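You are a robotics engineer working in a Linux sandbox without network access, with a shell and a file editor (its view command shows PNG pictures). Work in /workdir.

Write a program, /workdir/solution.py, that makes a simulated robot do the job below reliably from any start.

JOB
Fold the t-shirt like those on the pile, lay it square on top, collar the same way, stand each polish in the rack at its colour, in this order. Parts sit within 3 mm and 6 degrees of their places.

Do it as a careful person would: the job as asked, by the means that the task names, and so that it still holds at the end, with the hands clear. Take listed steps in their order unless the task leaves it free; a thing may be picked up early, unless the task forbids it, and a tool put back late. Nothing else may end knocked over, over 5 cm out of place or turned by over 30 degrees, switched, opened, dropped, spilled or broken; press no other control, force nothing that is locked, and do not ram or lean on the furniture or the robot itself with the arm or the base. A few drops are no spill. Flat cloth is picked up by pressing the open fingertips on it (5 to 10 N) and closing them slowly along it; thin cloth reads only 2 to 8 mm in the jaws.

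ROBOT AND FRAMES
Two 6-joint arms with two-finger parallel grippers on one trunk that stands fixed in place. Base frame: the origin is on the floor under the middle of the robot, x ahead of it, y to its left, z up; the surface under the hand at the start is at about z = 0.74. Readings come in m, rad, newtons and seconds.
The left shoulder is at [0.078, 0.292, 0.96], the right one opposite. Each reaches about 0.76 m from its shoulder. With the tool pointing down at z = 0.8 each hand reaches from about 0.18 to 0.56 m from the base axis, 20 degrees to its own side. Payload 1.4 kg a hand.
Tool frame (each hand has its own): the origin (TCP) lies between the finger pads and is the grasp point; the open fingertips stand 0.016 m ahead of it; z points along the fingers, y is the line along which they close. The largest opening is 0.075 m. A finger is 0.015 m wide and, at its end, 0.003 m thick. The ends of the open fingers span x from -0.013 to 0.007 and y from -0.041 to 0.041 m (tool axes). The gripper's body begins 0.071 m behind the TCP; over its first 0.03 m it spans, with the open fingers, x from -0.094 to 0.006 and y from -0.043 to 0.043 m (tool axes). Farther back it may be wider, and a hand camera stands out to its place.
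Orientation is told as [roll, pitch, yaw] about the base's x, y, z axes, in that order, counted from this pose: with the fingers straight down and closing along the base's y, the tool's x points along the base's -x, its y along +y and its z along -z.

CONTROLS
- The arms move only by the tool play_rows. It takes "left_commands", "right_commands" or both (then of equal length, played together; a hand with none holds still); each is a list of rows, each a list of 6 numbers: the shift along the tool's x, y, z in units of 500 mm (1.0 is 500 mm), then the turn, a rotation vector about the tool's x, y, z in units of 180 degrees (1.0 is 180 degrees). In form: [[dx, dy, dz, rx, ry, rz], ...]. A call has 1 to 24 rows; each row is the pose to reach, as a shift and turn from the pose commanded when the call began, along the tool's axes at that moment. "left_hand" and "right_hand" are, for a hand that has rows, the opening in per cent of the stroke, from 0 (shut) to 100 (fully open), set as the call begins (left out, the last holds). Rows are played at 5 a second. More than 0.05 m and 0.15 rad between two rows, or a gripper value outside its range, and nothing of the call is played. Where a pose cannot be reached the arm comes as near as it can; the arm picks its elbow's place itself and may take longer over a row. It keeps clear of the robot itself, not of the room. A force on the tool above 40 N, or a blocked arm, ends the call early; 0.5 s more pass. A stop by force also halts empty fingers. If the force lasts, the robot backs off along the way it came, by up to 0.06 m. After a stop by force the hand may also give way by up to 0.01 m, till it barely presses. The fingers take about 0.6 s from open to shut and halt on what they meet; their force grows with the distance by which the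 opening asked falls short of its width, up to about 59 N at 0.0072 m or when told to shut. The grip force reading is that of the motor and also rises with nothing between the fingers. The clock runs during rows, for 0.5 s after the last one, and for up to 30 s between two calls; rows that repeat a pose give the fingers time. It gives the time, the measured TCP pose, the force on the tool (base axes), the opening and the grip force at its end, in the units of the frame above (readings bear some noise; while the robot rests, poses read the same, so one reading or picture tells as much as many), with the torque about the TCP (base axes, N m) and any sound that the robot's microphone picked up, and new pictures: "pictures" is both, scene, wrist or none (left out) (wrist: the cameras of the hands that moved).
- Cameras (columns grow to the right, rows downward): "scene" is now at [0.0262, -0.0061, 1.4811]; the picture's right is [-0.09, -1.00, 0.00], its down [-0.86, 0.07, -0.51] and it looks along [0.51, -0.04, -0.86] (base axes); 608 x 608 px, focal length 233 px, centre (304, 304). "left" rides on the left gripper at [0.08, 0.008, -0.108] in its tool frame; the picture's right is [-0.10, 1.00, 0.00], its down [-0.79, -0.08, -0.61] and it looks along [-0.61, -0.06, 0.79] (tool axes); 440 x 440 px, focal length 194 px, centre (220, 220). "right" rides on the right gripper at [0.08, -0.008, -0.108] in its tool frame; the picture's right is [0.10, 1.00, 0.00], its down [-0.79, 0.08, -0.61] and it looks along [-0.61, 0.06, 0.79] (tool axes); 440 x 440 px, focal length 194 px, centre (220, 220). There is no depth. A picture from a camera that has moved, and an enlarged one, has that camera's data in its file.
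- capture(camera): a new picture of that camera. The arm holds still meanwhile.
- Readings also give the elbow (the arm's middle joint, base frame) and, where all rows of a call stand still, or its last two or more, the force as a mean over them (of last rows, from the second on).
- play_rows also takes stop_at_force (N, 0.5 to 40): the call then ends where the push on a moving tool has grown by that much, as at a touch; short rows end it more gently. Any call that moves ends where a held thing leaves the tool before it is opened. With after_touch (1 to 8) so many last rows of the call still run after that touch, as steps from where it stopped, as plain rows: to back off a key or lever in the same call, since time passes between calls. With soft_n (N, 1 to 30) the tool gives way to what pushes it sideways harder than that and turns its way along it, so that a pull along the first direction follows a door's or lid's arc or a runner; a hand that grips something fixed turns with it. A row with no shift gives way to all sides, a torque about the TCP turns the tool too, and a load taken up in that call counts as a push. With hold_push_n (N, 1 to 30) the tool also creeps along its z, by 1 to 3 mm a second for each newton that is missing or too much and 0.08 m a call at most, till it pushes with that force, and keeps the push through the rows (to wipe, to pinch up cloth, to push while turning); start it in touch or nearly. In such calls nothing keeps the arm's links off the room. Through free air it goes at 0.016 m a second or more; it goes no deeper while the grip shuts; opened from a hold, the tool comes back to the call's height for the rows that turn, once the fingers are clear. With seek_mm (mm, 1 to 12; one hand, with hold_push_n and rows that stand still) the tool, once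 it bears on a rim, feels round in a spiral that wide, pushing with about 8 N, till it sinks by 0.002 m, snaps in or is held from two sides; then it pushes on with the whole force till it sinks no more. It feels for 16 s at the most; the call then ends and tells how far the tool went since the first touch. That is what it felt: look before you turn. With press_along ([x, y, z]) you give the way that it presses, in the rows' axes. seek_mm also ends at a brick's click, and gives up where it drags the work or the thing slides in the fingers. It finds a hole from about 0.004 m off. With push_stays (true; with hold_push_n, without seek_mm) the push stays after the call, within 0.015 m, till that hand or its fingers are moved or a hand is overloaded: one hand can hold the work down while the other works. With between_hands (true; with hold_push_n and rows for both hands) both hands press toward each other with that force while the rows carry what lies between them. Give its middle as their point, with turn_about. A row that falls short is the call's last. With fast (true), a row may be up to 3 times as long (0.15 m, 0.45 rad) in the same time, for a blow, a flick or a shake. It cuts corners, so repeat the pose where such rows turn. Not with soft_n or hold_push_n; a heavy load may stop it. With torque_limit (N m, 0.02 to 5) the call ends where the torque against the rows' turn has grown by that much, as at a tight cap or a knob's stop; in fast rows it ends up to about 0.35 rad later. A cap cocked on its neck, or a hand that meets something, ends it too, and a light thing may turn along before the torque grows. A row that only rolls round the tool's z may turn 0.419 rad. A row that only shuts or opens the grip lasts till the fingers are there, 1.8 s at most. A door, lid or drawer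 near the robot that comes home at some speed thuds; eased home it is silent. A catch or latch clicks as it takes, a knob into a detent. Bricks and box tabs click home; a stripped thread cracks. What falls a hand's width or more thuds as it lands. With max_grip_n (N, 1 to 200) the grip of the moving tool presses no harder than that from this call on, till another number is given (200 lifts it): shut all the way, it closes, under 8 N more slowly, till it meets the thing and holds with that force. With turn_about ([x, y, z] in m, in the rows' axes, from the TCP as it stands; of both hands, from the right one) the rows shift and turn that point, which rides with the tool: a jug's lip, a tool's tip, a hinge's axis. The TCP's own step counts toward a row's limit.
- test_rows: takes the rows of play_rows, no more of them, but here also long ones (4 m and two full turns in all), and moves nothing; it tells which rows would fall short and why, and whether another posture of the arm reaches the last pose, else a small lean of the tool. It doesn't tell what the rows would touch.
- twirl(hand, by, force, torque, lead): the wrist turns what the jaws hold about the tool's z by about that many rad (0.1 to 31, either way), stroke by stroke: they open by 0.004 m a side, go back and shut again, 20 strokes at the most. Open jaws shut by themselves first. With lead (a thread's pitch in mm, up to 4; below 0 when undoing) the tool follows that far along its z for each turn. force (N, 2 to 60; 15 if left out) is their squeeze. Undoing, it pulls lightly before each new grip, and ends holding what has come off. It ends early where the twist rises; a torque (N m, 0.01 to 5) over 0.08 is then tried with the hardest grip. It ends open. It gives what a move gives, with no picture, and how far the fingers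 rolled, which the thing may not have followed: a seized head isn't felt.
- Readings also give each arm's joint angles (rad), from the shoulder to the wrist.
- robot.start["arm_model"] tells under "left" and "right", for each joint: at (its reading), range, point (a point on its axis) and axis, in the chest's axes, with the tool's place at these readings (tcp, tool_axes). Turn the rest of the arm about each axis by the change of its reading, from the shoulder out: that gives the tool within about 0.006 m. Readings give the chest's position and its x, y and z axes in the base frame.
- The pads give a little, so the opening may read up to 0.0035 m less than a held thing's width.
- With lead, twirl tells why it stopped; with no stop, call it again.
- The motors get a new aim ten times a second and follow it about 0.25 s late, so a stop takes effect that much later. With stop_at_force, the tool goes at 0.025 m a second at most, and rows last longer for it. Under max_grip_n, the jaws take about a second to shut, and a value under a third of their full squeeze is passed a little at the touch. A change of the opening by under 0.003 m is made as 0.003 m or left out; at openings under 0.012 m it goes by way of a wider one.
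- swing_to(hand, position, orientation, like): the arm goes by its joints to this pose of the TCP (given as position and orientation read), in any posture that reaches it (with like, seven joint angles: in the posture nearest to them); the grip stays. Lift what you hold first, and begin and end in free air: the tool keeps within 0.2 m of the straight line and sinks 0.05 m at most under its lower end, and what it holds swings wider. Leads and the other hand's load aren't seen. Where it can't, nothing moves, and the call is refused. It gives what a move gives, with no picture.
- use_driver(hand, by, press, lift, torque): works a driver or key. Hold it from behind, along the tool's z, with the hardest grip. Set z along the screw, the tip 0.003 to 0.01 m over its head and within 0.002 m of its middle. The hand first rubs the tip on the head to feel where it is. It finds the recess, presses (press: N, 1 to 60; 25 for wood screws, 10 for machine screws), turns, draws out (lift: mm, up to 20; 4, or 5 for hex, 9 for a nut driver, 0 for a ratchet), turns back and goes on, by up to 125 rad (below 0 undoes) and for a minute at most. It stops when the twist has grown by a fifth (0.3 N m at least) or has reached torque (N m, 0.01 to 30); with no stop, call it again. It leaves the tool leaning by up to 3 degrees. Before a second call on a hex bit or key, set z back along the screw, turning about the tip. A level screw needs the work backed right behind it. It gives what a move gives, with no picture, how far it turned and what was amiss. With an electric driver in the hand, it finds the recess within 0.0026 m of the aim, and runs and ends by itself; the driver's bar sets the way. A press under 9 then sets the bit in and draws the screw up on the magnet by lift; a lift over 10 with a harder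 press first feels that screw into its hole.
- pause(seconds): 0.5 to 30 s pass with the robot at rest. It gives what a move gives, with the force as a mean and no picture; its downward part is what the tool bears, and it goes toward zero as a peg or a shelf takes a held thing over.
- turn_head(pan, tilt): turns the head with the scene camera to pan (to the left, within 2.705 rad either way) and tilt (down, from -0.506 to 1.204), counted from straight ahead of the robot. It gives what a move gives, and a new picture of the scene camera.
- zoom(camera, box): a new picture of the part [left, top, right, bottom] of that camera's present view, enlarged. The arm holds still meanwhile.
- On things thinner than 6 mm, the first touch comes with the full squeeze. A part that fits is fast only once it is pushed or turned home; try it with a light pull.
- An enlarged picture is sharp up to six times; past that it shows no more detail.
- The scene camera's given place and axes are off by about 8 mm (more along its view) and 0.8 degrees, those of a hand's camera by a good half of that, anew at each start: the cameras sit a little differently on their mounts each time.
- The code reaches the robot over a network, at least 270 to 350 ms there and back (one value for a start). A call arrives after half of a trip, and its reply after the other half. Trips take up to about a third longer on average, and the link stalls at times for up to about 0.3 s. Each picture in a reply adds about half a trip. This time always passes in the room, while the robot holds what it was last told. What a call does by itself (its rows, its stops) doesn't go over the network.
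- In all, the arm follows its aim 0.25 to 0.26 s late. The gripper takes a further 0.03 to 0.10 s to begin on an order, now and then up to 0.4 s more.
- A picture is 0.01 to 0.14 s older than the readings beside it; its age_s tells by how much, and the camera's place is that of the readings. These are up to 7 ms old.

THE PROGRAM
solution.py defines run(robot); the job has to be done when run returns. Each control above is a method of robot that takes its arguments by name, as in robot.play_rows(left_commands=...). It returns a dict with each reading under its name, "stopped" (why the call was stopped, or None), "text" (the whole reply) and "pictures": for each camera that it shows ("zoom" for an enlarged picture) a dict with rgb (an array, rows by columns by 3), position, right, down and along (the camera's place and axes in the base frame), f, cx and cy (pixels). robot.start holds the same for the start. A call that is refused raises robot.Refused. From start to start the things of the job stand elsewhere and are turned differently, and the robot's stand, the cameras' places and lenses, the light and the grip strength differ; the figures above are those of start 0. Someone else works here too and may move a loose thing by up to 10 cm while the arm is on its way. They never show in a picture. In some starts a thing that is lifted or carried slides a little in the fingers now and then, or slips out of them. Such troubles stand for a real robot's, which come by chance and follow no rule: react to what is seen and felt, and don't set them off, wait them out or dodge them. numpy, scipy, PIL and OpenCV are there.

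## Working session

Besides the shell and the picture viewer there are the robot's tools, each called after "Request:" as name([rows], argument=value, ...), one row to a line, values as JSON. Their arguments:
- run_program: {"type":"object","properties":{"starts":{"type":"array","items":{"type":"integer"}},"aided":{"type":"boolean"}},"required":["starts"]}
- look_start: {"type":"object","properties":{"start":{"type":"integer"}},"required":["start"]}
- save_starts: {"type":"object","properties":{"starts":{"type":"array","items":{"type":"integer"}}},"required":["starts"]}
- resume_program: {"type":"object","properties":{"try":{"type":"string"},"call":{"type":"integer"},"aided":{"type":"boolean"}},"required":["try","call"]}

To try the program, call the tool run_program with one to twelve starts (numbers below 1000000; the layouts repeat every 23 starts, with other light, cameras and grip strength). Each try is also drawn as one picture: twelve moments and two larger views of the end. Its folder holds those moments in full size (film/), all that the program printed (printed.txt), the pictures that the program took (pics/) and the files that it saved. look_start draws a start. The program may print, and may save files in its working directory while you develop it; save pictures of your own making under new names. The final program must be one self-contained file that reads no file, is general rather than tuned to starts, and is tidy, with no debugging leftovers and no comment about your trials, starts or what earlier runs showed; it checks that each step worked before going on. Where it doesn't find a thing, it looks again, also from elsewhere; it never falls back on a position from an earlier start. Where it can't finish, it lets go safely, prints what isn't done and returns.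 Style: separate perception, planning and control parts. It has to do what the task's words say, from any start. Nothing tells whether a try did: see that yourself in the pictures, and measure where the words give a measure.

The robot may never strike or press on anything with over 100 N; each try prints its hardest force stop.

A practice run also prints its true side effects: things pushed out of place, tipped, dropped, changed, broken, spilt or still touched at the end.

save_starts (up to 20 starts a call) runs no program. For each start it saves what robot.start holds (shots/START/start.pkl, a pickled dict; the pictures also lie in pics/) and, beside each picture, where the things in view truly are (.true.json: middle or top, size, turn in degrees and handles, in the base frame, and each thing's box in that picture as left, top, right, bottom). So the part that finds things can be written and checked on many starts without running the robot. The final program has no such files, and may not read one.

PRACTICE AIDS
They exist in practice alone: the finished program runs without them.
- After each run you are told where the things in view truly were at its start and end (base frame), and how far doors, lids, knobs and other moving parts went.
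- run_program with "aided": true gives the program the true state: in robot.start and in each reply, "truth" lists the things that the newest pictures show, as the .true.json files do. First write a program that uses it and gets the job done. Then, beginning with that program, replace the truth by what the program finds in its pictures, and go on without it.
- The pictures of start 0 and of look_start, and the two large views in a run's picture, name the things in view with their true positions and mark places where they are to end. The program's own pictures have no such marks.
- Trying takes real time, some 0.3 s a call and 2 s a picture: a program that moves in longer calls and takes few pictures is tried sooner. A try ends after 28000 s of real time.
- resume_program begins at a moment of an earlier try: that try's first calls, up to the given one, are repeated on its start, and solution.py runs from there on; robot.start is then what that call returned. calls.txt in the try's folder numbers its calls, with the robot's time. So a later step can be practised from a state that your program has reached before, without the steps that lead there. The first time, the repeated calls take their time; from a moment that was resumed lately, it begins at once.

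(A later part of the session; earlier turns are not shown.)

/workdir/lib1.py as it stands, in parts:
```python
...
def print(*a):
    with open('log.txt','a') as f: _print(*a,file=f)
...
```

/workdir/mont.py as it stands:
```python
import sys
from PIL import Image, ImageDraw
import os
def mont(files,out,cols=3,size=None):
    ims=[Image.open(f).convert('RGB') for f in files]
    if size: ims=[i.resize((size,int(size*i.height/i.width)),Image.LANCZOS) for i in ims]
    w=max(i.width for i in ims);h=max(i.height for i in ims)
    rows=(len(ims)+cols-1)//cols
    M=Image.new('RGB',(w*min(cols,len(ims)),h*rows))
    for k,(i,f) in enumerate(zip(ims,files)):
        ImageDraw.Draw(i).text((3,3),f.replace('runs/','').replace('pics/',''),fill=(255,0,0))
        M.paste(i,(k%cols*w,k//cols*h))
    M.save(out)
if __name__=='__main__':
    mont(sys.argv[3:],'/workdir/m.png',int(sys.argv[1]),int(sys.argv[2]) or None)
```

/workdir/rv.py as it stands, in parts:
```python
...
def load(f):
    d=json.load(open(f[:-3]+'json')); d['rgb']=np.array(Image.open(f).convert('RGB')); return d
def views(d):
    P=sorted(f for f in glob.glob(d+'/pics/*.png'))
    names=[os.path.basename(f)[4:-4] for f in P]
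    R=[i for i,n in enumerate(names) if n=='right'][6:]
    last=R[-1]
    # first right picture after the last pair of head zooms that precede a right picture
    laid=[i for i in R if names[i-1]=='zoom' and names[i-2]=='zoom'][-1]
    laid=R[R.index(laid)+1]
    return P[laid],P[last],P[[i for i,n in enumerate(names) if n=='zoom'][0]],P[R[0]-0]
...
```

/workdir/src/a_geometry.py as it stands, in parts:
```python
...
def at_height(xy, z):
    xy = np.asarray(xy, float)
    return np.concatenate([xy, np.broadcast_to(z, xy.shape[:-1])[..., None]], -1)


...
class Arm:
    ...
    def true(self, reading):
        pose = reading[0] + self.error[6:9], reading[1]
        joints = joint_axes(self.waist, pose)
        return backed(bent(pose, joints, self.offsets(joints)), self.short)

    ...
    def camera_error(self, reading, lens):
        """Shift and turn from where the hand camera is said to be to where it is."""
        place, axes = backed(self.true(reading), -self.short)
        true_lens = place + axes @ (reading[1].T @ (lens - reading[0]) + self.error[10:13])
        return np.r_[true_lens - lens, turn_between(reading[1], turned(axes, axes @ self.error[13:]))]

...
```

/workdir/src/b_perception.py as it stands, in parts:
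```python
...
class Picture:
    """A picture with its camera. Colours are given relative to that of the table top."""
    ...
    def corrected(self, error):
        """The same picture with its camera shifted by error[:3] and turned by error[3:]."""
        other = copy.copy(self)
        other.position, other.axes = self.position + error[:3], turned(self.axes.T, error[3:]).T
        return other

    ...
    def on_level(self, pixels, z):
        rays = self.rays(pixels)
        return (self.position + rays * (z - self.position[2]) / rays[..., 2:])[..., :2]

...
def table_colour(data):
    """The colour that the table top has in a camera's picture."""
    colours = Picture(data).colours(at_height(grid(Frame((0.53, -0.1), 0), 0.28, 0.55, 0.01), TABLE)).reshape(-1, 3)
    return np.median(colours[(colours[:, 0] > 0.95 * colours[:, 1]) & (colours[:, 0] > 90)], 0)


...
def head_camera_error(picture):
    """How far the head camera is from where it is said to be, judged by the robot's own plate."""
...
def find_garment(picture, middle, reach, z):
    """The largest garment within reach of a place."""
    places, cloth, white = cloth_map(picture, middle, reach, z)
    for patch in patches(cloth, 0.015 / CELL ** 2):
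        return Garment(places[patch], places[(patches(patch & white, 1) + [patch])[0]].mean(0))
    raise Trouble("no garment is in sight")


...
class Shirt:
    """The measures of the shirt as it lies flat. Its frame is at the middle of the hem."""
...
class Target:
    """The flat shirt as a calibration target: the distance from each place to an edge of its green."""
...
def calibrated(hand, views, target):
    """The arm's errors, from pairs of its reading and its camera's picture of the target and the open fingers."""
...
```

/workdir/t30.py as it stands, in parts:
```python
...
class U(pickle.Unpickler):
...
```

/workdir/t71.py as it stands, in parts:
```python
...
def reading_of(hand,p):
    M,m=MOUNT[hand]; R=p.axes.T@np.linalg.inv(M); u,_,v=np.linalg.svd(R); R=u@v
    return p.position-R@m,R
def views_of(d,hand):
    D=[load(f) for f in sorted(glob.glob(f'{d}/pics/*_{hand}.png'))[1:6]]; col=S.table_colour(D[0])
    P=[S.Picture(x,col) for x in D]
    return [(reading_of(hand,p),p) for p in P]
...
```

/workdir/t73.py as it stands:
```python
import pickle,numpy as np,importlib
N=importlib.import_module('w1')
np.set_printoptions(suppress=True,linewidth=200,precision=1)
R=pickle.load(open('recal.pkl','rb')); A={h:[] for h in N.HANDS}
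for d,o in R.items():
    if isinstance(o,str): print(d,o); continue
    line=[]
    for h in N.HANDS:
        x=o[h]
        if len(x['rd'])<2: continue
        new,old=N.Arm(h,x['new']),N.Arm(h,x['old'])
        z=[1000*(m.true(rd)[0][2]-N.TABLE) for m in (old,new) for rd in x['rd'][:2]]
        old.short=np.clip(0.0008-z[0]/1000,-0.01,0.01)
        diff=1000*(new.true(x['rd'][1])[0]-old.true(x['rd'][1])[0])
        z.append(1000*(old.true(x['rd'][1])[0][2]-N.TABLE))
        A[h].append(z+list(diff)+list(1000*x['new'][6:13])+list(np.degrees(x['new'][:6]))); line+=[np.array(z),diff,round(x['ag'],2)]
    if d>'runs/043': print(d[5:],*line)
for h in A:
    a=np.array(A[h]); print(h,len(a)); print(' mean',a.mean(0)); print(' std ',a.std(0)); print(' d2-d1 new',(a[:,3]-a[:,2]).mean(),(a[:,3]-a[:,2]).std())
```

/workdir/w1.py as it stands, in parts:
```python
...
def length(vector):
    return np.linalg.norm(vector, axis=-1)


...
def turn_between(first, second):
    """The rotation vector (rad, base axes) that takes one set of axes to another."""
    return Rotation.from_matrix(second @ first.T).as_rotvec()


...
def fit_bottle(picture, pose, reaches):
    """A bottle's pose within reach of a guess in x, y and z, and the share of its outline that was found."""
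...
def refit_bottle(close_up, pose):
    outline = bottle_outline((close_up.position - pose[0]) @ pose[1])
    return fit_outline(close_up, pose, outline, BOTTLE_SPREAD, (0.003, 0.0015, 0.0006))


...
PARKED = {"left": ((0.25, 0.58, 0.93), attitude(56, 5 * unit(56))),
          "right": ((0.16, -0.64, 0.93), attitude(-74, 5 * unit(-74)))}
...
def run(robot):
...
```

```bash
cd /workdir; sed -i "s/if d>'runs\/043'/if d<'runs\/043'/" t73.py; python3 t73.py | cut -c1-150
```

```text
036_start3000 [ 1.5  6.  -0.1  4.4  5.3] [ 0.5  0.2 -1. ] 0.84 [-1.3  4.7  1.4  7.1  6.7] [ 0.6 -0.9  0.4] 0.78
036_start3001 [ 3.2  7.8 -0.   4.7  5.5] [ 2.8  1.5 -0.7] 0.81 [-0.9  3.9  3.5  8.4  5.5] [-0.7 -0.1  2.9] 0.8
036_start3002 [-3.6  1.6 -0.7  4.7  5.7] [-0.3  0.2 -1. ] 0.83 [-1.3  3.   3.3  8.   5. ] [-0.9 -1.   3. ] 0.83
036_start3003 [-0.8  4.5  1.6  7.1  6. ] [-1.   1.4  1.1] 0.75 [4.3 8.8 2.1 6.8 5.6] [-1.  -1.7  1.2] 0.77
036_start3004 [-0.7  2.3  2.   5.2  3.7] [-0.   1.4  1.4] 0.79 [2.9 9.7 1.  7.7 7.7] [-0.2 -0.2 -0. ] 0.73
036_start3005 [-2.5  1.5  0.   3.9  4.6] [ 2.4 -0.1 -0.7] 0.75 [1.9 7.7 3.2 8.5 6.7] [1.3 0.9 1.7] 0.8
036_start3006 [-1.   3.2  1.1  5.6  4.8] [2.  2.6 0.7] 0.8 [-0.9  3.1  2.3  6.5  4.6] [-1.3 -0.4  1.9] 0.82
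036_start3007 [-3.3 -0.6  0.4  3.2  3.3] [ 1.1 -0.7 -0. ] 0.81 [1.7 5.7 2.7 7.  4.9] [-1.8 -1.2  2.1] 0.8
036_start3008 [-2.8  1.4  0.2  4.7  4.8] [ 0.7  1.7 -0.1] 0.79 [0.8 6.  2.2 7.5 6. ] [-0.7  1.   1.5] 0.81
036_start3009 [1.6 5.  1.1 4.5 4.3] [-0.5  1.4  0.2] 0.79 [ 2.2  7.3  4.7 10.   6. ] [-1.4 -0.2  4. ] 0.82
036_start3010 [-4.5 -0.7  1.6  5.3  4.3] [-0.   0.2  1. ] 0.73 [0.4 6.1 2.8 8.6 6.4] [-0.5 -0.7  2.1] 0.78
036_start3011 [-1.9  3.   1.6  6.6  5.5] [0.2 1.3 1.1] 0.8 [3.  7.5 1.6 6.1 5.4] [-0.6 -2.2  0.7] 0.84
037_start3012 [-0.6  4.1  2.2  6.5  5.4] [ 0.7 -0.6  1.1] 0.73 [1.3 5.5 3.9 8.6 5.1] [-2.5 -0.4  3.5] 0.84
037_start3013 [  2.9   6.  -15.3 -10.9   4.1] [-47.7 -72.7 -14.9] 0.32 [ -2.8   4.5 -29.2 -18.6   7.9] [-53.2 -27.3 -26.5] 0.29
037_start3014 [0.4 5.3 2.2 7.2 5.7] [1.9 1.2 1.5] 0.82 [3.  7.6 3.4 8.2 5.5] [-1.  -1.2  2.7] 0.82
037_start3015 [2.6 5.1 4.  6.7 3.5] [-0.8  1.5  3.3] 0.75 [2.6 6.  4.1 7.6 4.4] [-1.2 -0.9  3.2] 0.83
037_start3016 [1.6 3.9 3.6 5.7 3.1] [-1.6  1.5  2.6] 0.75 [3.1 7.8 1.1 5.5 5.6] [ 0.2  0.3 -0.1] 0.83
037_start3017 [-0.5  3.1  3.9  7.5  4.3] [ 1.7 -0.8  3.2] 0.73 [ 4.8 10.3  3.6  9.2  6.6] [-0.9 -1.1  2.6] 0.84
037_start3018 [-4.5  1.3 -1.4  4.   6.3] [ 2.8 -0.7 -2.3] 0.76 [0.  6.3 2.6 8.7 7. ] [ 1.1 -0.7  1.7] 0.77
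037_start3019 [ 0.5  4.3 -0.7  3.9  4.6] [ 1.7  2.9 -0.7] 0.79 [4.3 9.2 2.1 6.8 5.9] [ 0.4 -1.   0.9] 0.82
037_start3020 [-2.4  1.5 -0.1  4.1  4.5] [ 1.5  1.6 -0.4] 0.8 [2.5 7.8 2.9 8.3 6.3] [-0.7 -1.2  2. ] 0.82
037_start3021 [6.3 8.4 4.9 7.  3.3] [0.7 1.6 3.7] 0.73 [-2.5  3.   2.1  7.3  6. ] [-3.4 -0.2  1.3] 0.84
037_start3022 [-0.7  3.3  1.5  5.8  4.6] [-2.1  1.6  1.2] 0.83 [4.3 8.1 2.  5.7 4.8] [ 0.2 -2.6  0.9] 0.8
037_start3023 [0.2 4.7 1.  5.2 5.3] [ 1.5 -2.6 -0.1] 0.77 [-3.3  3.7  0.2  7.4  7.6] [-0.7  0.7 -0.2] 0.75
038_start3024 [-1.7  3.3  0.1  5.3  5.6] [-0.4 -0.1 -0.4] 0.86 [-1.3  2.9  2.3  6.7  4.9] [-1.7 -0.3  1.8] 0.83
038_start3025 [0.4 4.4 1.9 5.8 4.8] [2.8 0.2 1. ] 0.74 [-0.2  4.8  2.4  7.6  5.8] [-0.7  0.2  1.8] 0.89
038_start3026
038_start3027 [2.9 5.8 1.5 4.5 3.9] [-0.6  1.2  0.6] 0.79 [ 6.4 13.3  0.5  8.   8. ] [-1.6  0.2 -0. ] 0.73
038_start3028 [-4.9 -0.2 -0.5  3.8  5.2] [ 2.7 -1.5 -1.4] 0.76 [-1.4  3.3  3.5  8.2  5.4] [-1.4  0.5  2.8] 0.78
038_start3029 [-0.9  2.3  1.   4.7  3.9] [0.2 1.8 0.8] 0.76 [1.4 5.7 2.9 7.8 5.2] [-1.9 -1.2  2.6] 0.76
038_start3030 [-3.2  0.9 -0.7  3.5  4.6] [ 1.  -1.6 -1.2] 0.82 [1.6 6.4 1.4 6.3 5.6] [ 0.8 -1.5  0.7] 0.81
038_start3031 [-0.7  3.6  0.3  4.5  5. ] [ 5.9  0.2 -0.5] 0.79 [-0.9  4.1  2.8  8.   5.7] [-0.5  0.5  2.2] 0.82
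038_start3032 [-1.6  1.7  1.3  4.6  4. ] [ 1.1 -1.4  0.6] 0.79 [1.3 5.9 2.1 6.2 5.4] [ 2.6 -1.3  0.8] 0.81
038_start3033 [-2.2  1.5  2.4  5.8  4.4] [4.6 0.2 1.4] 0.7 [1.  6.5 2.8 8.2 6.3] [-0.2 -0.3  1.9] 0.81
038_start3034 [-2.7  0.8  1.5  4.7  4.1] [ 3.2 -1.   0.6] 0.81 [-0.9  3.8  1.9  6.9  5.4] [-1.3  0.1  1.5] 0.82
038_start3035 [-4.   0.9 -2.   2.9  5.4] [ 1.6 -1.  -2.5] 0.84 [1.5 6.  3.7 8.1 5.3] [-0.6 -1.6  2.8] 0.85
040_start3039 [1.3 1.7 5.  5.8 1.2] [0.6 1.  4.6] 0.74 [-3.1  2.9 -0.2  5.7  6.5] [-0.8  1.  -0.9] 0.81
040_start3041 [-3.5  1.2 -0.7  4.   5.3] [ 0.9 -1.  -1.3] 0.75 [-0.8  4.2  1.4  6.6  5.7] [-1.2 -0.2  0.9] 0.82
left 61
 mean [-0.8  3.   0.8  4.7  4.5  0.3 -0.7  0.1  5.9  6.  -1.2 21.   0.1 -0.3  0.9 -0.3  0.   0.2  1.  -0.3 -1.1]
 std  [ 2.8  2.6  2.6  2.3  0.9  6.4  9.4  2.4 10.4  8.6  2.1  1.7  4.   2.7  4.9  0.4  0.2  0.2  1.9  1.4  1.9]
 d2-d1 new 3.929176981572915 0.950508441946121
right 61
 mean [ 0.7  5.9  1.8  7.   5.9 -1.5 -1.   1.1  4.  -1.7  1.4 20.1  0.4 -0.3 -0.2  0.   0.   0.1  1.3 -0.2  0.3]
 std  [ 2.3  2.4  4.2  3.4  0.9  6.8  3.5  3.7 10.1  3.5  2.8  1.7  4.4  2.3  4.5  0.4  0.2  0.3  1.9  1.3  2.3]
 d2-d1 new 5.257715628577702 1.0662011066100137
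```

```bash
cd /workdir; cat > t74.py <<'E'
import glob,os,sys,pickle,numpy as np,importlib
from t71 import views_of,reading_of
from rv import load,views
from multiprocessing import Pool
O=importlib.import_module('sol045'); N=importlib.import_module('w1')
np.set_printoptions(suppress=True,linewidth=200,precision=1)
def job(d):
    z0=sorted(glob.glob(d+'/pics/*_zoom.png'))[0]
    sc=load(sorted(glob.glob(d+'/pics/*_scene.png'))[1]); p=N.Picture(load(z0),N.table_colour(sc)).corrected(N.head_camera_error(N.Picture(sc,N.table_colour(sc))))
    sh=N.Shirt(p,N.find_garment(p,(0.5,-0.14),(0.36,0.4),N.CLOTH_TOP)); T=N.Target(p,sh); out=[d]
    for h in N.HANDS:
        V=views_of(d,h); o,_=O.calibrated(h,V,T); n,ag=N.calibrated(h,V,T)
        out+=[h,1000*o.error[10:13],1000*n.error[10:13],np.degrees(o.error[3:6]),np.degrees(n.error[3:6])]
    return out
with Pool(2) as P:
    for o in P.map(job,sorted(glob.glob('runs/045_*'))): print(*o)
E
OMP_NUM_THREADS=1 python3 t74.py; sed -i 's/    laid=R\[R.index(laid)+1\]/    if d>"runs\/043" or "runs\/041"<d<"runs\/042": laid=R[R.index(laid)+1]/' rv.py; python3 - <<'E'
import glob,subprocess
fs=sorted(glob.glob('runs/04[34]_*/c_laid.png'))
subprocess.run(['python3','mont.py','6','300']+fs)
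E
```

```text
runs/045_start5008 left [-1.5  0.2 -2.8] [-1.3 -0.7  1.6] [ 3.1 -0.9 -1.9] [ 3.2 -1.1 -2. ] right [2.2 0.8 0.2] [2.  2.1 4.3] [-0.7  1.9 -4.9] [-1.   2.  -4.6]
runs/045_start5009 left [ 4.1  1.2 -3.8] [ 7.1  1.1 -4.2] [-1.3 -0.3 -0.6] [-1.  -0.2 -0.8] right [-1.3  2.9 -0.7] [-1.3  4.5  3.2] [2.8 0.2 0.7] [2.6 0.2 0.4]
runs/045_start5010 left [-2.6  2.4 -0.4] [-3.9  2.5  2.8] [ 0.6 -0.2 -0.6] [ 0.4 -0.3 -0.8] right [ 5.  -3.4 -2.2] [ 5.8 -3.8 -0.3] [-1.3 -3.4  0.2] [-1.2 -3.5  0.4]
runs/045_start5011 left [-0.7  2.8 -1.9] [-0.1 -0.   0.9] [ 1.5  2.6 -3. ] [ 1.6  2.5 -3.4] right [-3.  -1.4 -3.3] [-2.6 -0.6 -0.6] [ 2.6 -0.1  2.4] [ 2.6 -0.1  2.4]
runs/045_start5012 left [0.5 3.2 1.4] [1.8 1.  6.6] [ 2.7  2.1 -2. ] [ 2.8  2.1 -2.2] right [-7.6 -1.5  1.6] [-6.9 -0.4 10.5] [ 4.1  0.5 -5.5] [ 4.1  0.5 -5.4]
runs/045_start5013 left [ 2.4  4.6 -3. ] [ 5.5  6.8 -8.5] [ 4.9 -0.2 -1.2] [ 4.7  0.3 -1.3] right [ 6.7 -1.8 -4. ] [ 6.6 -1.4 -3.1] [-1.4 -0.7  0.4] [-1.5 -0.6  0.5]
runs/045_start5014 left [-1.3 -0.7 -2.4] [-1.6  0.6 -0.4] [-5.3 -1.4 -0.7] [-5.3 -1.4 -0.8] right [ 1.4 -2.8 -3. ] [ 1.4 -3.1 -5. ] [ 2.3  0.7 -1.5] [ 2.3  0.7 -1.6]
runs/045_start5015 left [ 2.  1. -3.] [ 3.1 -0.6 -0.7] [-2.1  2.6  3.4] [-2.   2.7  3.5] right [ 2.2 -1.3 -3. ] [ 0.6 -0.3 -3.3] [0.4 0.7 1.8] [0.1 0.7 1.8]
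runs/045_start5016 left [ 1.6  3.2 -2.9] [ 3.5  3.1 -3.4] [-2.5 -0.1 -1.8] [-2.4  0.1 -2.2] right [ 2.8  0.4 -3.1] [ 2.3  2.3 -1. ] [-4.3 -0.1  2.9] [-4.1  0.2  3. ]
runs/045_start5017 left [-2.6  1.3  0.8] [-5.9  2.   6.2] [-0.5 -0.7 -0.7] [-0.8 -1.1 -0.8] right [ 3.8  0.2 -2.7] [ 4.1  0.7 -1.8] [3.  1.1 1.8] [3.  1.1 1.8]
runs/045_start5018 left [ 1.2 -0.7 -2.3] [ 4.1 -2.7 -4.6] [ 1.  -1.2 -0.7] [ 1.3 -0.8 -0.9] right [-2.  -0.7  2.2] [-3.7 -0.5  8. ] [-1.1  0.7  0.6] [-1.6  0.7  0.6]
runs/045_start5019 left [-6.8  3.1 -1. ] [-6.8 -0.1  0.9] [ 2.9 -2.4 -3.4] [ 3.4 -2.8 -3.7] right [ 5.2 -2.1 -3.9] [ 6.3 -3.2 -3.9] [ 2.  -0.6 -1.2] [ 2.4 -0.8 -1.3]
```

View /workdir/m.png

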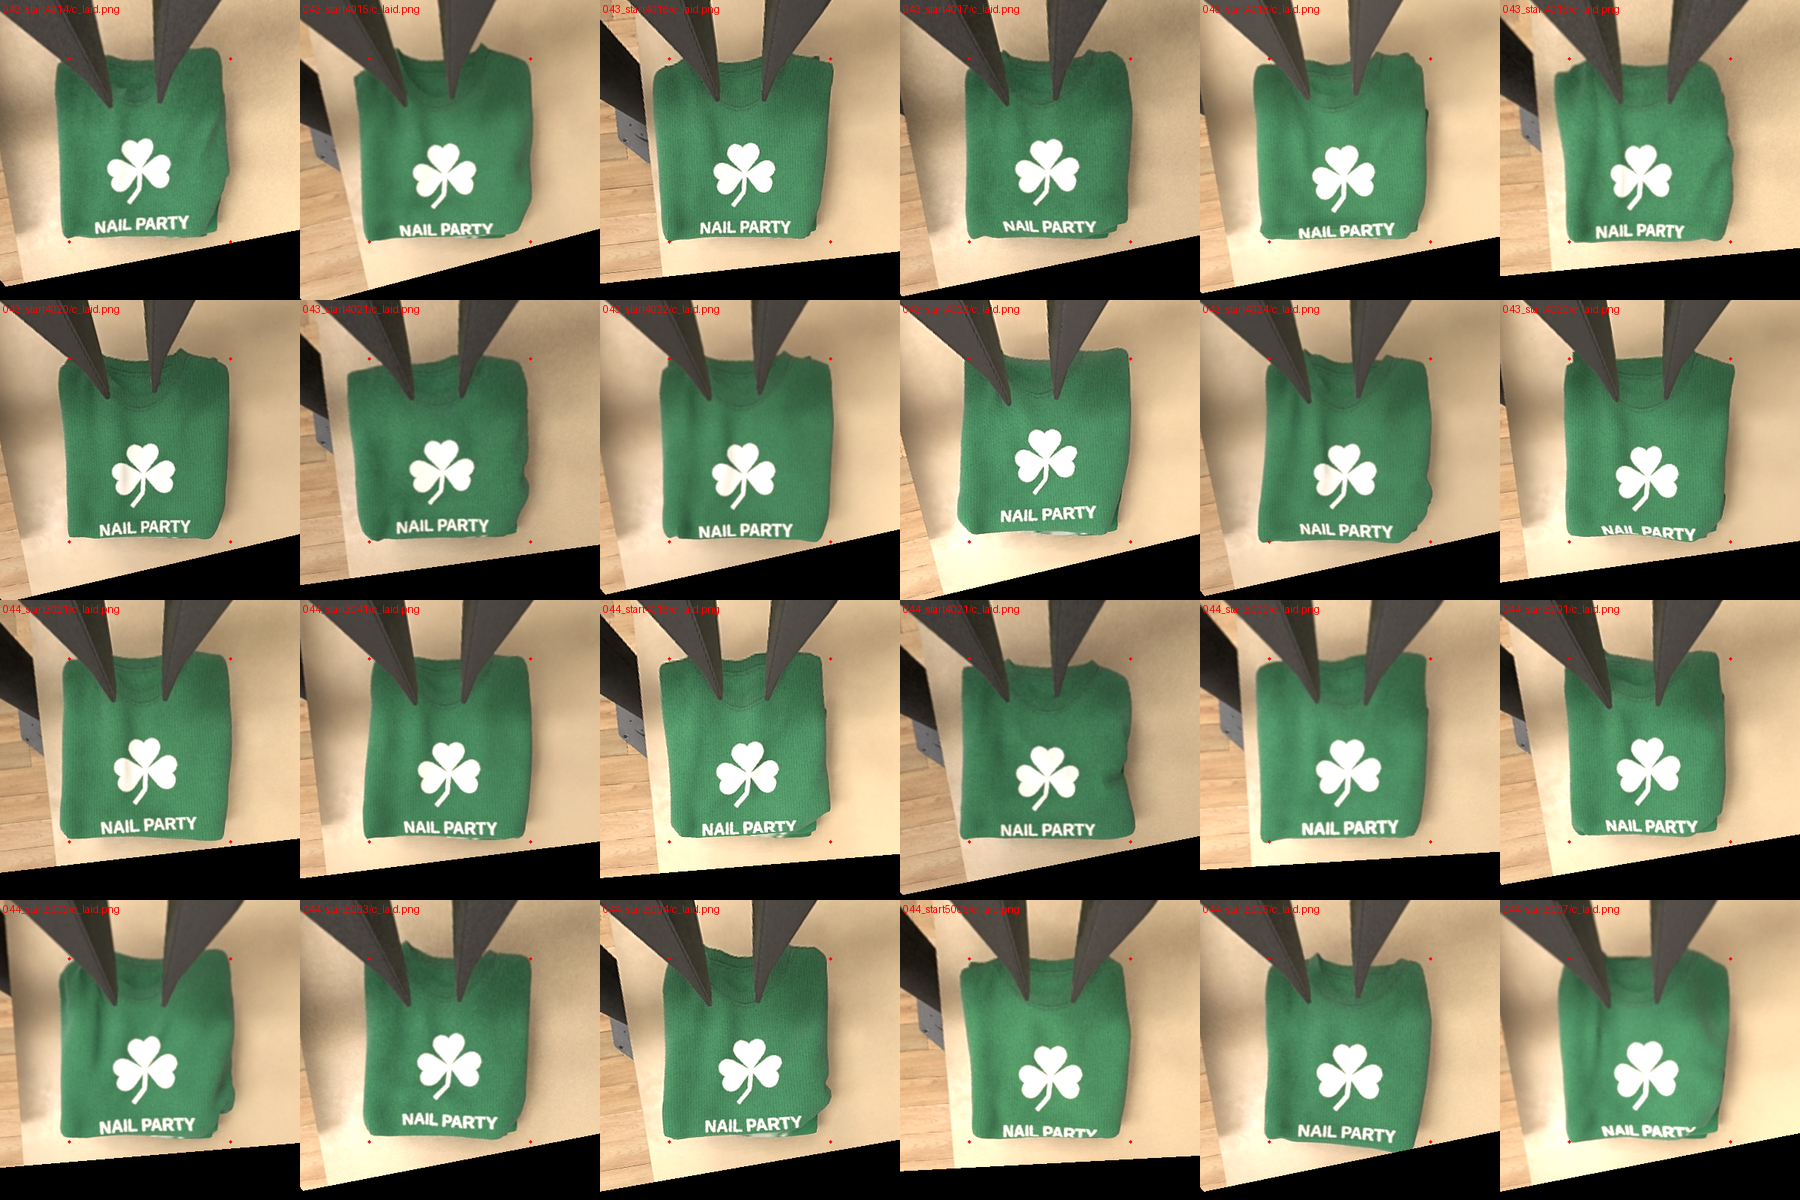

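```bash
cd /workdir; ls runs/046_start5013 runs/046_start5013/pics; cat runs/046_start5013/printed.txt | cut -c1-300 | head -40; cat runs/046_start5013/solution.py | tail -40; cat t65.py | head -40
```

```text
runs/046_start5013:
calls.txt
film
film.png
pics
printed.txt
solution.py

runs/046_start5013/pics:
271_left.json
271_left.png
273_zoom.json
273_zoom.png
278_left.json
278_left.png
279_zoom.json
279_zoom.png
start None {'clock': 545.6, 'left_position': [0.413, 0.3173, 0.8017], 'left_orientation': [0.016, -0.468, 0.018], 'left_finger_gap': 0.0, 'left_finger_force': 17.8, 'left_ft_force': [0.4, 0.1, -0.3]}
ock: 545.6
left_position: [0.413, 0.3173, 0.8017]
left_orientation: [0.016, -0.468, 0.018]
left_ft_force: [0.4, 0.1, -0.3]
left_mean force: [1.43, -0.16, 0.11]
left_wrist_torque: [-0.02, -0.02, 0.03]
left_finger_gap: 0.0
left_finger_force: 17.8
left_joint angles: [-0.044, 0.318, 0.0, 2.26, 0.096, 1.574, -0.024]
left_elbow: [0.1622, 0.3041, 1.2112]
right_position: [0.1677, -0.6322, 0.9444]
right_orientation: [0.007, -0.056, -1.279]
right_ft_force: [-1.1, 0.4, -0.3]
right_mean force: [-0.07, -0.03, -0.04]
right_wrist_torque: [-0.01, 0.0, 0.01]
right_finger_gap: 0.0751
right_finger_force: 0.1
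right_joint angles: [-1.262, 0.419, 0.0, 1.449, 1.218, 1.566, 0.017]
right_elbow: [0.099, -0.4221, 1.2011]
left joints allow a turn about the tool's z of: [2.094, -2.094]
chest position: [0.0001, 0.0, 0.9599]
chest axes: [[1.0, 0.0, 0.0], [0.0, 1.0, 0.0], [0.0, 0.0, 1.0]]
head pan, tilt: [-0.15, 1.051]
still None {'clock': 546.6, 'left_position': [0.413, 0.3173, 0.8016], 'left_orientation': [0.016, -0.468, 0.018], 'left_finger_gap': 0.0, 'left_finger_force': 18.1, 'left_ft_force': [0.8, 0.6, 0.9]}
still None {'clock': 548.8, 'left_position': [0.4129, 0.3173, 0.8016], 'left_orientation': [0.016, -0.468, 0.018], 'left_finger_gap': 0.0, 'left_finger_force': 18.2, 'left_ft_force': [0.6, 0.2, 0.5]}
shut None {'clock': 549.9, 'left_position': [0.4129, 0.3173, 0.8016], 'left_orientation': [0.016, -0.468, 0.018], 'left_finger_gap': 0.0, 'left_finger_force': 18.0, 'left_ft_force': [-0.2, -0.8, 0.5]}
open None {'clock': 551.4, 'left_position': [0.4129, 0.3173, 0.8015], 'left_orientation': [0.016, -0.468, 0.018], 'left_finger_gap': 0.04, 'left_finger_force': 0.1, 'left_ft_force': [-0.4, 0.4, 2.1]}
shut None {'clock': 553.4, 'left_position': [0.4124, 0.3173, 0.8014], 'left_orientation': [0.014, -0.464, 0.017], 'left_finger_gap': 0.0, 'left_finger_force': 17.7, 'left_ft_force': [-1.1, -0.8, 0.3]}
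still None {'clock': 554.9, 'left_position': [0.4124, 0.3173, 0.8014], 'left_orientation': [0.014, -0.464, 0.019], 'left_finger_gap': 0.0, 'left_finger_force': 18.0, 'left_ft_force': [-0.4, -0.2, 0.7]}
def show(tag, r):
    print(tag, r['stopped'], {k: r[k] for k in ('clock', 'left_position', 'left_orientation', 'left_finger_gap', 'left_finger_force', 'left_ft_force')})
def run(robot):
    show('start', robot.start); print(robot.start['text'][-900:])
    still = [[0] * 6]
    show('still', robot.play_rows(left_commands=still, pictures='wrist'))
    robot.zoom(camera='left', box=[160, 150, 280, 270])
    show('still', robot.play_rows(left_commands=still * 3))
    show('shut', robot.play_rows(left_commands=still, left_hand=0, max_grip_n=40))
    show('open', robot.play_rows(left_commands=still, left_hand=53))
    show('shut', robot.play_rows(left_commands=still, left_hand=0, max_grip_n=40))
    show('still', robot.play_rows(left_commands=still * 3, pictures='wrist'))
    robot.zoom(camera='left', box=[160, 150, 280, 270])
import sys,numpy as np,importlib,pickle,cv2
from multiprocessing import Pool
cv2.setNumThreads(1)
S=importlib.import_module('solution'); O=importlib.import_module('sol039')
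D=pickle.load(open('surveys.pkl','rb'))
def one(o):
    d,l,f,like,n=o; p=S.Picture(l[0],l[1]).corrected(l[2]); r=[n]
    for M in (O,S):
        fr,lk=M.search_rack(p,M.POLISH_AREA,None); r+=[S.length(fr.origin-f[:2])<0.008 and abs(S.wrap(fr.angle-f[2]))<8,lk]
    return r
if __name__=='__main__':
    D=[o for i,o in enumerate(D) if o[4]>=3 or i%4==0]
    with Pool(2) as P: A=np.array(P.map(one,D),float)
    for n in range(6):
        a=A[A[:,0]==n]; print(n,len(a),'old ok',a[:,1].mean().round(2),a[:,2].min().round(2),'new ok',a[:,3].mean().round(2),a[:,4].min().round(2))
    for o,a in zip(D,A):
        if not a[3]: print(o[0],a,o[2])
```

```bash
cd /workdir; cat > t75.py <<'E'
import glob,os,sys,pickle,numpy as np,importlib
from t71 import views_of,reading_of
from rv import load,views
O=importlib.import_module('sol045'); N=importlib.import_module('w1')
np.set_printoptions(suppress=True,linewidth=200,precision=1)
d='runs/045_start5013'
z0=sorted(glob.glob(d+'/pics/*_zoom.png'))[0]
sc=load(sorted(glob.glob(d+'/pics/*_scene.png'))[1]); p=N.Picture(load(z0),N.table_colour(sc)).corrected(N.head_camera_error(N.Picture(sc,N.table_colour(sc))))
sh=N.Shirt(p,N.find_garment(p,(0.5,-0.14),(0.36,0.4),N.CLOTH_TOP)); T=N.Target(p,sh)
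V=views_of(d,'left'); o,_=O.calibrated('left',V,T); n,ag=N.calibrated('left',V,T)
col=N.table_colour(load(sorted(glob.glob(d+'/pics/*_left.png'))[1]))
files=sorted(glob.glob(d+'/pics/*.png'))
pairs=[(a,b) for a,b in zip(files,files[1:]) if a.endswith('left.png') and b.endswith('zoom.png') and abs(load(b)['position'][2]-load(a)['position'][2])<0.002]
pairs.append(('runs/046_start5013/pics/271_left.png','runs/046_start5013/pics/273_zoom.png'))
for a,b in pairs:
    P,Z=N.Picture(load(a),col),N.Picture(load(b),col); rd=reading_of('left',P); line=[a[-12:]]
    for m in (o,n):
        e=m.camera_error(rd,P.position); p,z=P.corrected(e),Z.corrected(e); t,R=m.true(rd)
        guess=N.at_height(z.on_level(z.centre,N.TABLE+0.022),N.TABLE)
        if t[2]-N.TABLE>0.086: continue
        bt,_=N.fit_bottle(p,(guess,np.eye(3)),(0.022,0.022,0)); bt,share=N.refit_bottle(z,bt)
        line+=['| tips',1000*(t-[0,0,N.TABLE]),'foot',1000*(bt[0]-[0,0,N.TABLE]),round(share,2),'cap in tool',1000*(bt[0]+0.045*bt[1][:,2]-t)@R]
    print(*line)
E
python3 t75.py
```

```text
042_left.png | tips [384.4 148.2  77.2] foot [483.2 126.8   3.8] 0.0 cap in tool [-86.6  26.6  51.8] | tips [382.3 145.8  73.9] foot [480.1 128.4   5. ] 0.0 cap in tool [-86.   29.   47.4]
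050_left.png | tips [336.9 311.6  57.8] foot [389.9 303.1  -7.7] 0.48 cap in tool [-51.3 -10.8  34.8] | tips [334.  309.6  54.6] foot [383.1 303.9  -5.5] 0.47 cap in tool [-48.4  -8.6  28.4]
208_left.png | tips [471.3 234.5  83.8] foot [908.7 217.6   0.2] 0.0 cap in tool [-296.   -11.5  322.8] | tips [468.6 232.4  81. ] foot [913.4 221.1   0. ] 0.0 cap in tool [-302.1   -9.8  326.9]
214_left.png | tips [720.2 273.1  85.9] foot [1188.   255.2    0.2] 0.25 cap in tool [-318.2    2.6  345.3]
226_left.png | tips [537.3 249.2  83.8] foot [909.1 178.    0.4] 0.0 cap in tool [-261.8  -24.9  273.5] | tips [534.5 247.2  80.7] foot [909.  181.2   0.5] 0.0 cap in tool [-264.4  -21.9  272.4]
233_left.png | tips [708.4 225.3  83.4] foot [1038.4  183.8    0.1] 0.23 cap in tool [-228.7   -1.3  243.4]
247_left.png | tips [264.9 225.7  80.4] foot [271.7  50.2   0.1] 0.0 cap in tool [-139.    17.2  113.3] | tips [262.3 223.7  76.8] foot [272.2  58.5   1.9] 0.0 cap in tool [-132.5   19.1  102. ]
253_left.png | tips [660.7 311.6  75.4] foot [820.1 313.8  -0.9] 0.23 cap in tool [-126.2    1.4   99.9] | tips [657.9 309.6  71.9] foot [813.6 315.4  -0.2] 0.23 cap in tool [-124.3    3.6   94.7]
265_left.png | tips [413.  322.4  83.5] foot [568.6 351.2  -1. ] 0.0 cap in tool [-130.7   18.4   95.3]
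275_left.png | tips [413.2 321.6  82.8] foot [569.5 345.5  -2.2] 0.0 cap in tool [-131.7   15.5   95.8]
285_left.png | tips [417.  324.4  85.6] foot [574.8 349.2  -2.1] 0.0 cap in tool [-131.7   17.1   98.8] | tips [414.1 322.5  82.4] foot [571.5 349.5  -2.4] 0.0 cap in tool [-132.9   19.9   96.7]
294_left.png
304_left.png
313_left.png
271_left.png | tips [417.  324.5  41.6] foot [460.8 322.9   1.1] 0.36 cap in tool [-40.5  -2.8  11.5] | tips [414.  322.6  38.5] foot [455.  323.3   0.4] 0.45 cap in tool [-41.3  -0.2   9.2]
```

```bash
cd /workdir; sed -i 's/z.on_level(z.centre,/z.on_level(np.array(z.rgb.shape[:2])\/2,/; s/>0.086: continue/>0.096: continue/' t75.py; python3 t75.py; python3 mont.py 4 440 runs/045_start5013/pics/{265_left,266_zoom}.png runs/046_start5013/pics/{271_left,273_zoom}.png
```

```text
042_left.png | tips [384.4 148.2  77.2] foot [377.8 147.4  -0.3] 0.91 cap in tool [12.7 -3.3 30.3] | tips [382.3 145.8  73.9] foot [373.6 149.    1.2] 0.9 cap in tool [15.3 -1.2 24.6]
050_left.png | tips [336.9 311.6  57.8] foot [349.9 308.2  -2.9] 0.45 cap in tool [-8.7 -4.1 18.4] | tips [334.  309.6  54.6] foot [344.  308.4  -2.4] 0.46 cap in tool [-6.9 -1.9 14.2]
208_left.png | tips [471.3 234.5  83.8] foot [471.7 235.6   3.3] 0.92 cap in tool [24.2  1.4 26. ] | tips [468.6 232.4  81. ] foot [463.6 236.    2.9] 0.92 cap in tool [26.8  3.5 20.2]
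214_left.png | tips [723.  275.2  89.2] foot [820.2 259.9   0.5] 0.37 cap in tool [-43.7  -9.7  98.6] | tips [720.2 273.1  85.9] foot [808.8 261.6   2.3] 0.46 cap in tool [-39.6  -7.8  88.3]
226_left.png | tips [537.3 249.2  83.8] foot [536.4 250.    2.3] 0.86 cap in tool [24.7  0.8 26.9] | tips [534.5 247.2  80.7] foot [528.6 251.    1.9] 0.85 cap in tool [27.2  2.9 21.3]
233_left.png | tips [711.1 227.4  86.7] foot [783.9 206.7   7.2] 0.35 cap in tool [-35.4  -8.6  75. ] | tips [708.4 225.3  83.4] foot [786.8 210.    1.8] 0.29 cap in tool [-35.4  -7.7  78. ]
247_left.png | tips [264.9 225.7  80.4] foot [260.  220.7   2.5] 0.83 cap in tool [11.2 -4.9 31.3] | tips [262.3 223.7  76.8] foot [260.  224.    2.8] 0.83 cap in tool [13.8 -2.8 25.5]
253_left.png | tips [660.7 311.6  75.4] foot [707.9 301.7   6. ] 0.35 cap in tool [-28.3 -10.5  42.1] | tips [657.9 309.6  71.9] foot [706.4 301.9   1.1] 0.28 cap in tool [-28.5  -9.4  43.8]
265_left.png | tips [416.  324.4  86.7] foot [437.7 324.2  -0.7] 0.89 cap in tool [-4.8 -1.1 47.5] | tips [413.  322.4  83.5] foot [430.4 324.9   0.7] 0.89 cap in tool [-2.3  1.  41.6]
275_left.png | tips [416.1 323.6  86. ] foot [437.7 323.2  -0.8] 0.89 cap in tool [-4.9 -1.2 46.9] | tips [413.2 321.6  82.8] foot [430.5 323.9   0.5] 0.91 cap in tool [-2.4  0.9 41.2]
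285_left.png | tips [417.  324.4  85.6] foot [437.9 323.3  -0.7] 0.89 cap in tool [-4.3 -1.9 46.2] | tips [414.1 322.5  82.4] foot [430.7 323.9   0.6] 0.88 cap in tool [-1.8  0.2 40.4]
294_left.png | tips [306.7 309.1  93.9] foot [326.2 305.1   1.3] 0.89 cap in tool [ 0.3  8.  51. ] | tips [303.7 307.1  90.5] foot [320.5 308.    2.3] 0.89 cap in tool [ 2.8 10.1 45.2]
304_left.png | tips [306.1 308.7  93. ] foot [325.9 305.    1.4] 0.93 cap in tool [ 0.   8.6 50.2] | tips [303.2 306.8  89.6] foot [320.2 308.    2.3] 0.92 cap in tool [ 2.6 10.7 44.4]
313_left.png | tips [304.3 308.4  93.2] foot [325.3 304.5   1.4] 0.92 cap in tool [-1.2  9.2 50.8] | tips [301.4 306.5  89.9] foot [319.7 307.5   2.4] 0.92 cap in tool [ 1.4 11.3 45. ]
271_left.png | tips [417.  324.5  41.6] foot [438.7 324.5  -1.1] 0.83 cap in tool [-20.8  -0.4   5.9] | tips [414.  322.6  38.5] foot [431.  324.9   0.3] 0.76 cap in tool [-18.    1.7  -0.1]
```

View /workdir/m.png

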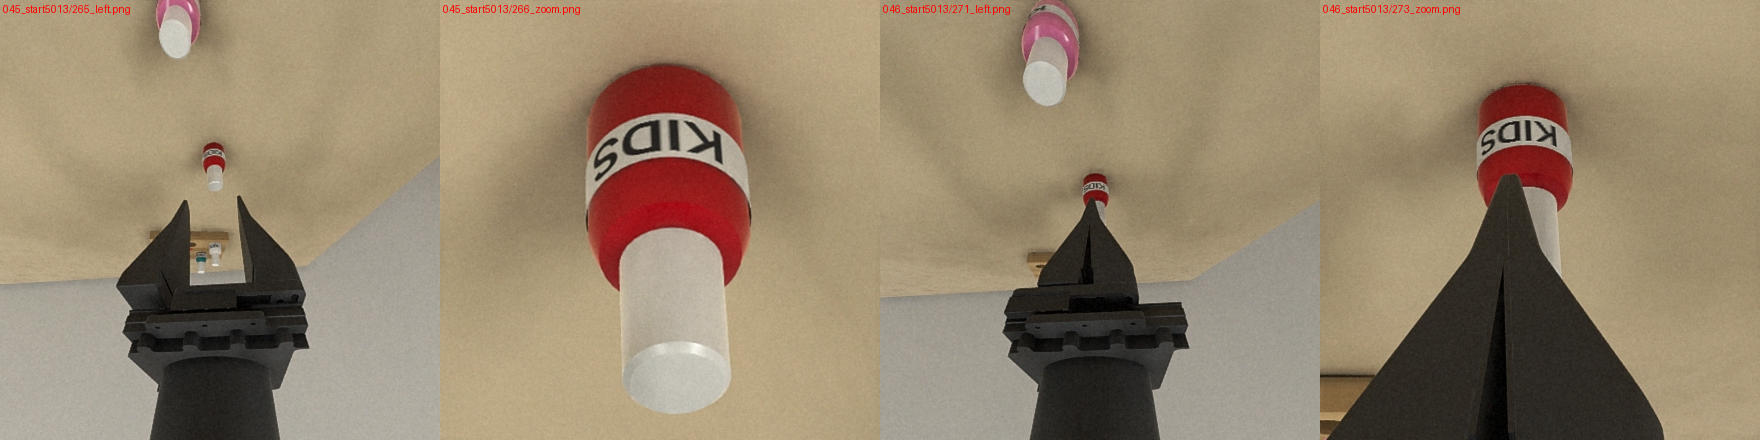

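```bash
cd /workdir; grep -h TEXT runs/03[1-9]_*/log.txt runs/04*/log.txt | sed 's/[0-9.]\+/N/g' | cut -c1-260 | sort | uniq -c | sort -rn | head -20; cat > t76.py <<'E'
import glob,numpy as np,sys
from t30 import U
from scipy.spatial.transform import Rotation
import w1 as S
np.set_printoptions(suppress=True,linewidth=250,precision=0)
for f in sorted(glob.glob(sys.argv[1]+'/record.pkl')):
    r=U(open(f,'rb')).load()
    for h in S.HANDS:
        out=[]
        for tag,told,_,rep in r['record']:
            if h in told and S.length(told[h][0]-S.PARKED[h][0])<0.04:
                R=Rotation.from_euler('xyz',rep[h+'_orientation']).as_matrix()@S.TOOL_DOWN; t=np.array(rep[h+'_position'])+S.TIP*R[:,2]
                out.append(np.r_[1000*(t-told[h][0]),10*np.degrees(S.turn_between(told[h][1],R))])
        out=np.array(out); print(f[5:-11],h[0],len(out),'first',out[:3].mean(0),'last',out[-3:].mean(0),'max',abs(out).max(0))
E
python3 t76.py 'runs/04[34]_*'
```

```text
043_start4014 l 16 first [ 1. -0. -0.  0.  0. -1.] last [ 1.  0. -2.  0. -1. -1.] max [2. 2. 2. 3. 2. 4.]
043_start4014 r 10 first [1. 2. 1. 0. 1. 1.] last [ 1.  1. -1.  2.  2.  2.] max [4. 3. 2. 3. 5. 5.]
043_start4015 l 17 first [-0. -1.  0.  0.  1. -1.] last [ 2.  0. -1.  0. -1. -2.] max [2. 2. 2. 3. 3. 5.]
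043_start4015 r 10 first [-0.  0.  0.  0.  1.  1.] last [-0.  1. -0.  1.  1.  3.] max [2. 2. 2. 3. 4. 4.]
043_start4016 l 22 first [-0. -1.  0. -0.  0. -5.] last [-0.  0.  1.  2. -1. -1.] max [2. 2. 2. 4. 5. 5.]
043_start4016 r 11 first [ 1.  0.  2. -1.  1. -0.] last [-0. -0. -0.  2.  2.  2.] max [3. 2. 3. 5. 5. 4.]
043_start4017 l 16 first [ 0. -1.  0. -1.  0. -2.] last [ 1.  1. -1.  1.  2. -3.] max [2. 3. 3. 6. 3. 5.]
043_start4017 r 9 first [0. 1. 0. 1. 1. 1.] last [ 2.  1. -1.  2.  0.  4.] max [3. 2. 4. 6. 4. 6.]
043_start4018 l 17 first [ 1. -1.  0.  2.  2. -1.] last [ 1.  1. -1. -0.  0. -2.] max [2. 2. 2. 3. 4. 6.]
043_start4018 r 10 first [ 1.  2. -0.  2.  1.  0.] last [0. 1. 1. 1. 1. 3.] max [2. 2. 2. 4. 2. 3.]
043_start4019 l 18 first [ 0. -0. -0. -1.  2. -2.] last [ 1.  1. -2.  1.  1. -2.] max [2. 2. 3. 7. 4. 3.]
043_start4019 r 10 first [ 1.  1.  1. -0. -1.  1.] last [ 1.  1. -1.  1.  0.  3.] max [3. 2. 3. 4. 2. 4.]
043_start4020 l 18 first [-0. -1. -1. -2.  2. -2.] last [ 1.  2. -2.  0.  4. -3.] max [3. 3. 3. 3. 5. 4.]
043_start4020 r 11 first [-0.  1. -1.  2.  1.  4.] last [ 1.  1. -1.  2.  2.  4.] max [3. 2. 3. 4. 3. 5.]
043_start4021 l 19 first [ 1. -1.  0. -0.  2. -4.] last [ 2.  1. -1. -0.  0. -2.] max [3. 2. 2. 2. 2. 5.]
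043_start4021 r 12 first [ 1.  2.  1.  0. -1.  1.] last [-0.  0. -0.  1.  2.  2.] max [1. 2. 3. 5. 3. 4.]
043_start4022 l 17 first [-0.  0.  0. -0.  0. -2.] last [ 1.  1. -1.  1. -0. -2.] max [2. 2. 2. 3. 3. 4.]
043_start4022 r 10 first [ 1.  1.  3. -2.  0.  0.] last [ 1.  0. -1.  2.  2.  2.] max [3. 2. 3. 5. 5. 5.]
043_start4023 l 17 first [-0. -1. -0. -1.  2. -4.] last [ 1.  1. -2.  1.  1. -4.] max [2. 3. 3. 3. 6. 4.]
043_start4023 r 10 first [ 1.  1. -0. -1.  1.  2.] last [ 1.  0. -1.  1.  2.  3.] max [2. 2. 4. 7. 5. 8.]
043_start4024 l 17 first [ 0.  0.  1.  1. -0.  0.] last [ 1.  1. -1.  1.  0. -3.] max [2. 2. 2. 7. 6. 3.]
043_start4024 r 10 first [ 0.  2.  2. -0.  1.  2.] last [ 1.  0.  0. -2.  1.  4.] max [3. 3. 2. 4. 5. 5.]
043_start4030 l 17 first [-1.  0. -1. -2.  3. -5.] last [ 1.  1. -2. -1.  2. -3.] max [2. 2. 2. 4. 4. 6.]
043_start4030 r 9 first [1. 2. 0. 1. 1. 2.] last [ 2.  0. -2.  2.  2.  4.] max [3. 2. 3. 6. 4. 7.]
044_start3021 l 19 first [-0. -2. -0. -2.  1. -3.] last [ 0.  1. -2. -0.  0. -2.] max [2. 3. 3. 4. 3. 4.]
044_start3021 r 10 first [ 1.  2.  1.  0. -0.  3.] last [ 1.  1. -0.  3.  2.  3.] max [2. 2. 2. 5. 3. 5.]
044_start3041 l 17 first [ 0. -1. -0. -1.  2. -3.] last [ 2.  1. -2.  1.  1. -3.] max [3. 2. 2. 5. 4. 5.]
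044_start3041 r 9 first [ 1.  0. -0.  2.  0.  3.] last [ 1.  0. -1.  1.  1.  3.] max [2. 2. 2. 7. 4. 5.]
044_start4016 l 18 first [ 0. -1. -0. -0.  1. -2.] last [ 1.  1. -1.  1. -1. -1.] max [1. 2. 2. 4. 4. 3.]
044_start4016 r 10 first [ 1.  0.  2. -1.  0.  3.] last [ 1.  1.  2. -1.  4.  4.] max [3. 2. 2. 5. 5. 4.]
044_start4021 l 16 first [ 1. -1.  0. -0.  1. -4.] last [ 2.  0. -2. -0.  0. -0.] max [3. 2. 3. 3. 3. 6.]
044_start4021 r 9 first [ 1.  1.  1. -0. -1.  1.] last [ 0.  1. -2.  2.  0.  2.] max [2. 2. 3. 4. 3. 3.]
044_start5000 l 17 first [-0. -0. -1. -3.  2. -3.] last [ 1.  1. -1.  1. -1.  0.] max [1. 1. 2. 4. 3. 4.]
044_start5000 r 11 first [ 0.  1.  1. -2. -1.  1.] last [-0.  1. -1.  2.  2.  3.] max [2. 2. 2. 6. 3. 4.]
044_start5001 l 16 first [ 0. -1.  0. -0.  1. -1.] last [ 0. -0. -2. -1.  2.  1.] max [1. 1. 3. 4. 3. 3.]
044_start5001 r 9 first [ 0.  1. -1.  1.  0.  1.] last [ 1.  0. -2.  2. -0.  2.] max [2. 2. 3. 7. 4. 4.]
044_start5002 l 18 first [ 0. -1. -1. -2.  2. -3.] last [ 0.  0. -2. -1.  1. -1.] max [3. 3. 4. 7. 2. 7.]
044_start5002 r 10 first [0. 1. 1. 1. 1. 2.] last [ 1.  0. -2.  2.  0.  2.] max [2. 3. 3. 6. 3. 4.]
044_start5003 l 16 first [ 1. -1. -0. -0.  1. -0.] last [ 1.  0. -1.  1.  0.  0.] max [3. 1. 2. 2. 3. 5.]
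044_start5003 r 10 first [ 0.  1.  1.  0. -0.  2.] last [ 1.  1. -0.  0.  1.  3.] max [3. 1. 1. 2. 4. 6.]
044_start5004 l 17 first [ 2. -0.  0.  1.  1. -2.] last [ 1.  2. -1.  0. -1. -1.] max [2. 3. 3. 2. 2. 6.]
044_start5004 r 11 first [1. 1. 1. 0. 2. 1.] last [-0. -0. -0. -0.  1.  3.] max [2. 2. 2. 2. 3. 5.]
044_start5005 l 18 first [ 1. -1.  0. -0.  2. -4.] last [ 1.  0. -1. -0. -0. -1.] max [2. 2. 2. 2. 4. 6.]
044_start5005 r 10 first [ 2.  1.  1. -0.  1.  1.] last [ 1.  1.  0. -0.  2.  5.] max [3. 2. 3. 5. 3. 6.]
044_start5006 l 16 first [-1. -2. -1. -2.  2. -2.] last [ 2.  1. -1. -1.  2. -1.] max [4. 2. 3. 6. 5. 3.]
044_start5006 r 9 first [-0.  1.  1. -0. -0. -1.] last [ 1.  1. -2.  2.  1.  2.] max [2. 2. 3. 5. 3. 5.]
044_start5007 l 17 first [-0. -1. -1. -1. -0.  0.] last [ 1.  0. -1. -0. -0. -1.] max [2. 2. 3. 3. 5. 3.]
044_start5007 r 10 first [ 0. -0.  1. -1. -0.  1.] last [ 1.  1. -1.  1.  2.  3.] max [3. 2. 3. 4. 3. 5.]
```

```bash
cd /workdir; sed -n '195,232p' runs/045_start5013/calls.txt | tr '\n' ';'; echo; ls runs/045_start5013/pics | grep png | sed -n '80,140p' | tr '\n' ' '
```

```text
195 473.1 s play_rows;196 473.6 s zoom;197 475.9 s play_rows;198 477.4 s play_rows;199 480.3 s play_rows;200 482.3 s play_rows;201 483.6 s play_rows;202 485.1 s play_rows;203 487.2 s play_rows;204 492.3 s play_rows;205 492.7 s zoom;206 500.4 s play_rows;207 502.1 s play_rows;208 503.2 s play_rows;209 503.9 s zoom;210 505.9 s play_rows;211 507.9 s play_rows;212 509.5 s play_rows;213 514.6 s play_rows;214 515.8 s play_rows;215 516.4 s zoom;216 518.5 s play_rows;217 521.4 s play_rows;218 523.3 s play_rows;219 524.6 s play_rows;220 526.1 s play_rows;221 528.3 s play_rows;222 533.6 s play_rows;223 533.9 s zoom;224 540.0 s play_rows;225 541.0 s play_rows;226 541.6 s zoom;227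 543.5 s play_rows;228 545.6 s play_rows;229 547.0 s play_rows;230 548.8 s play_rows;231 552.1 s play_rows;232 552.4 s zoom;
```

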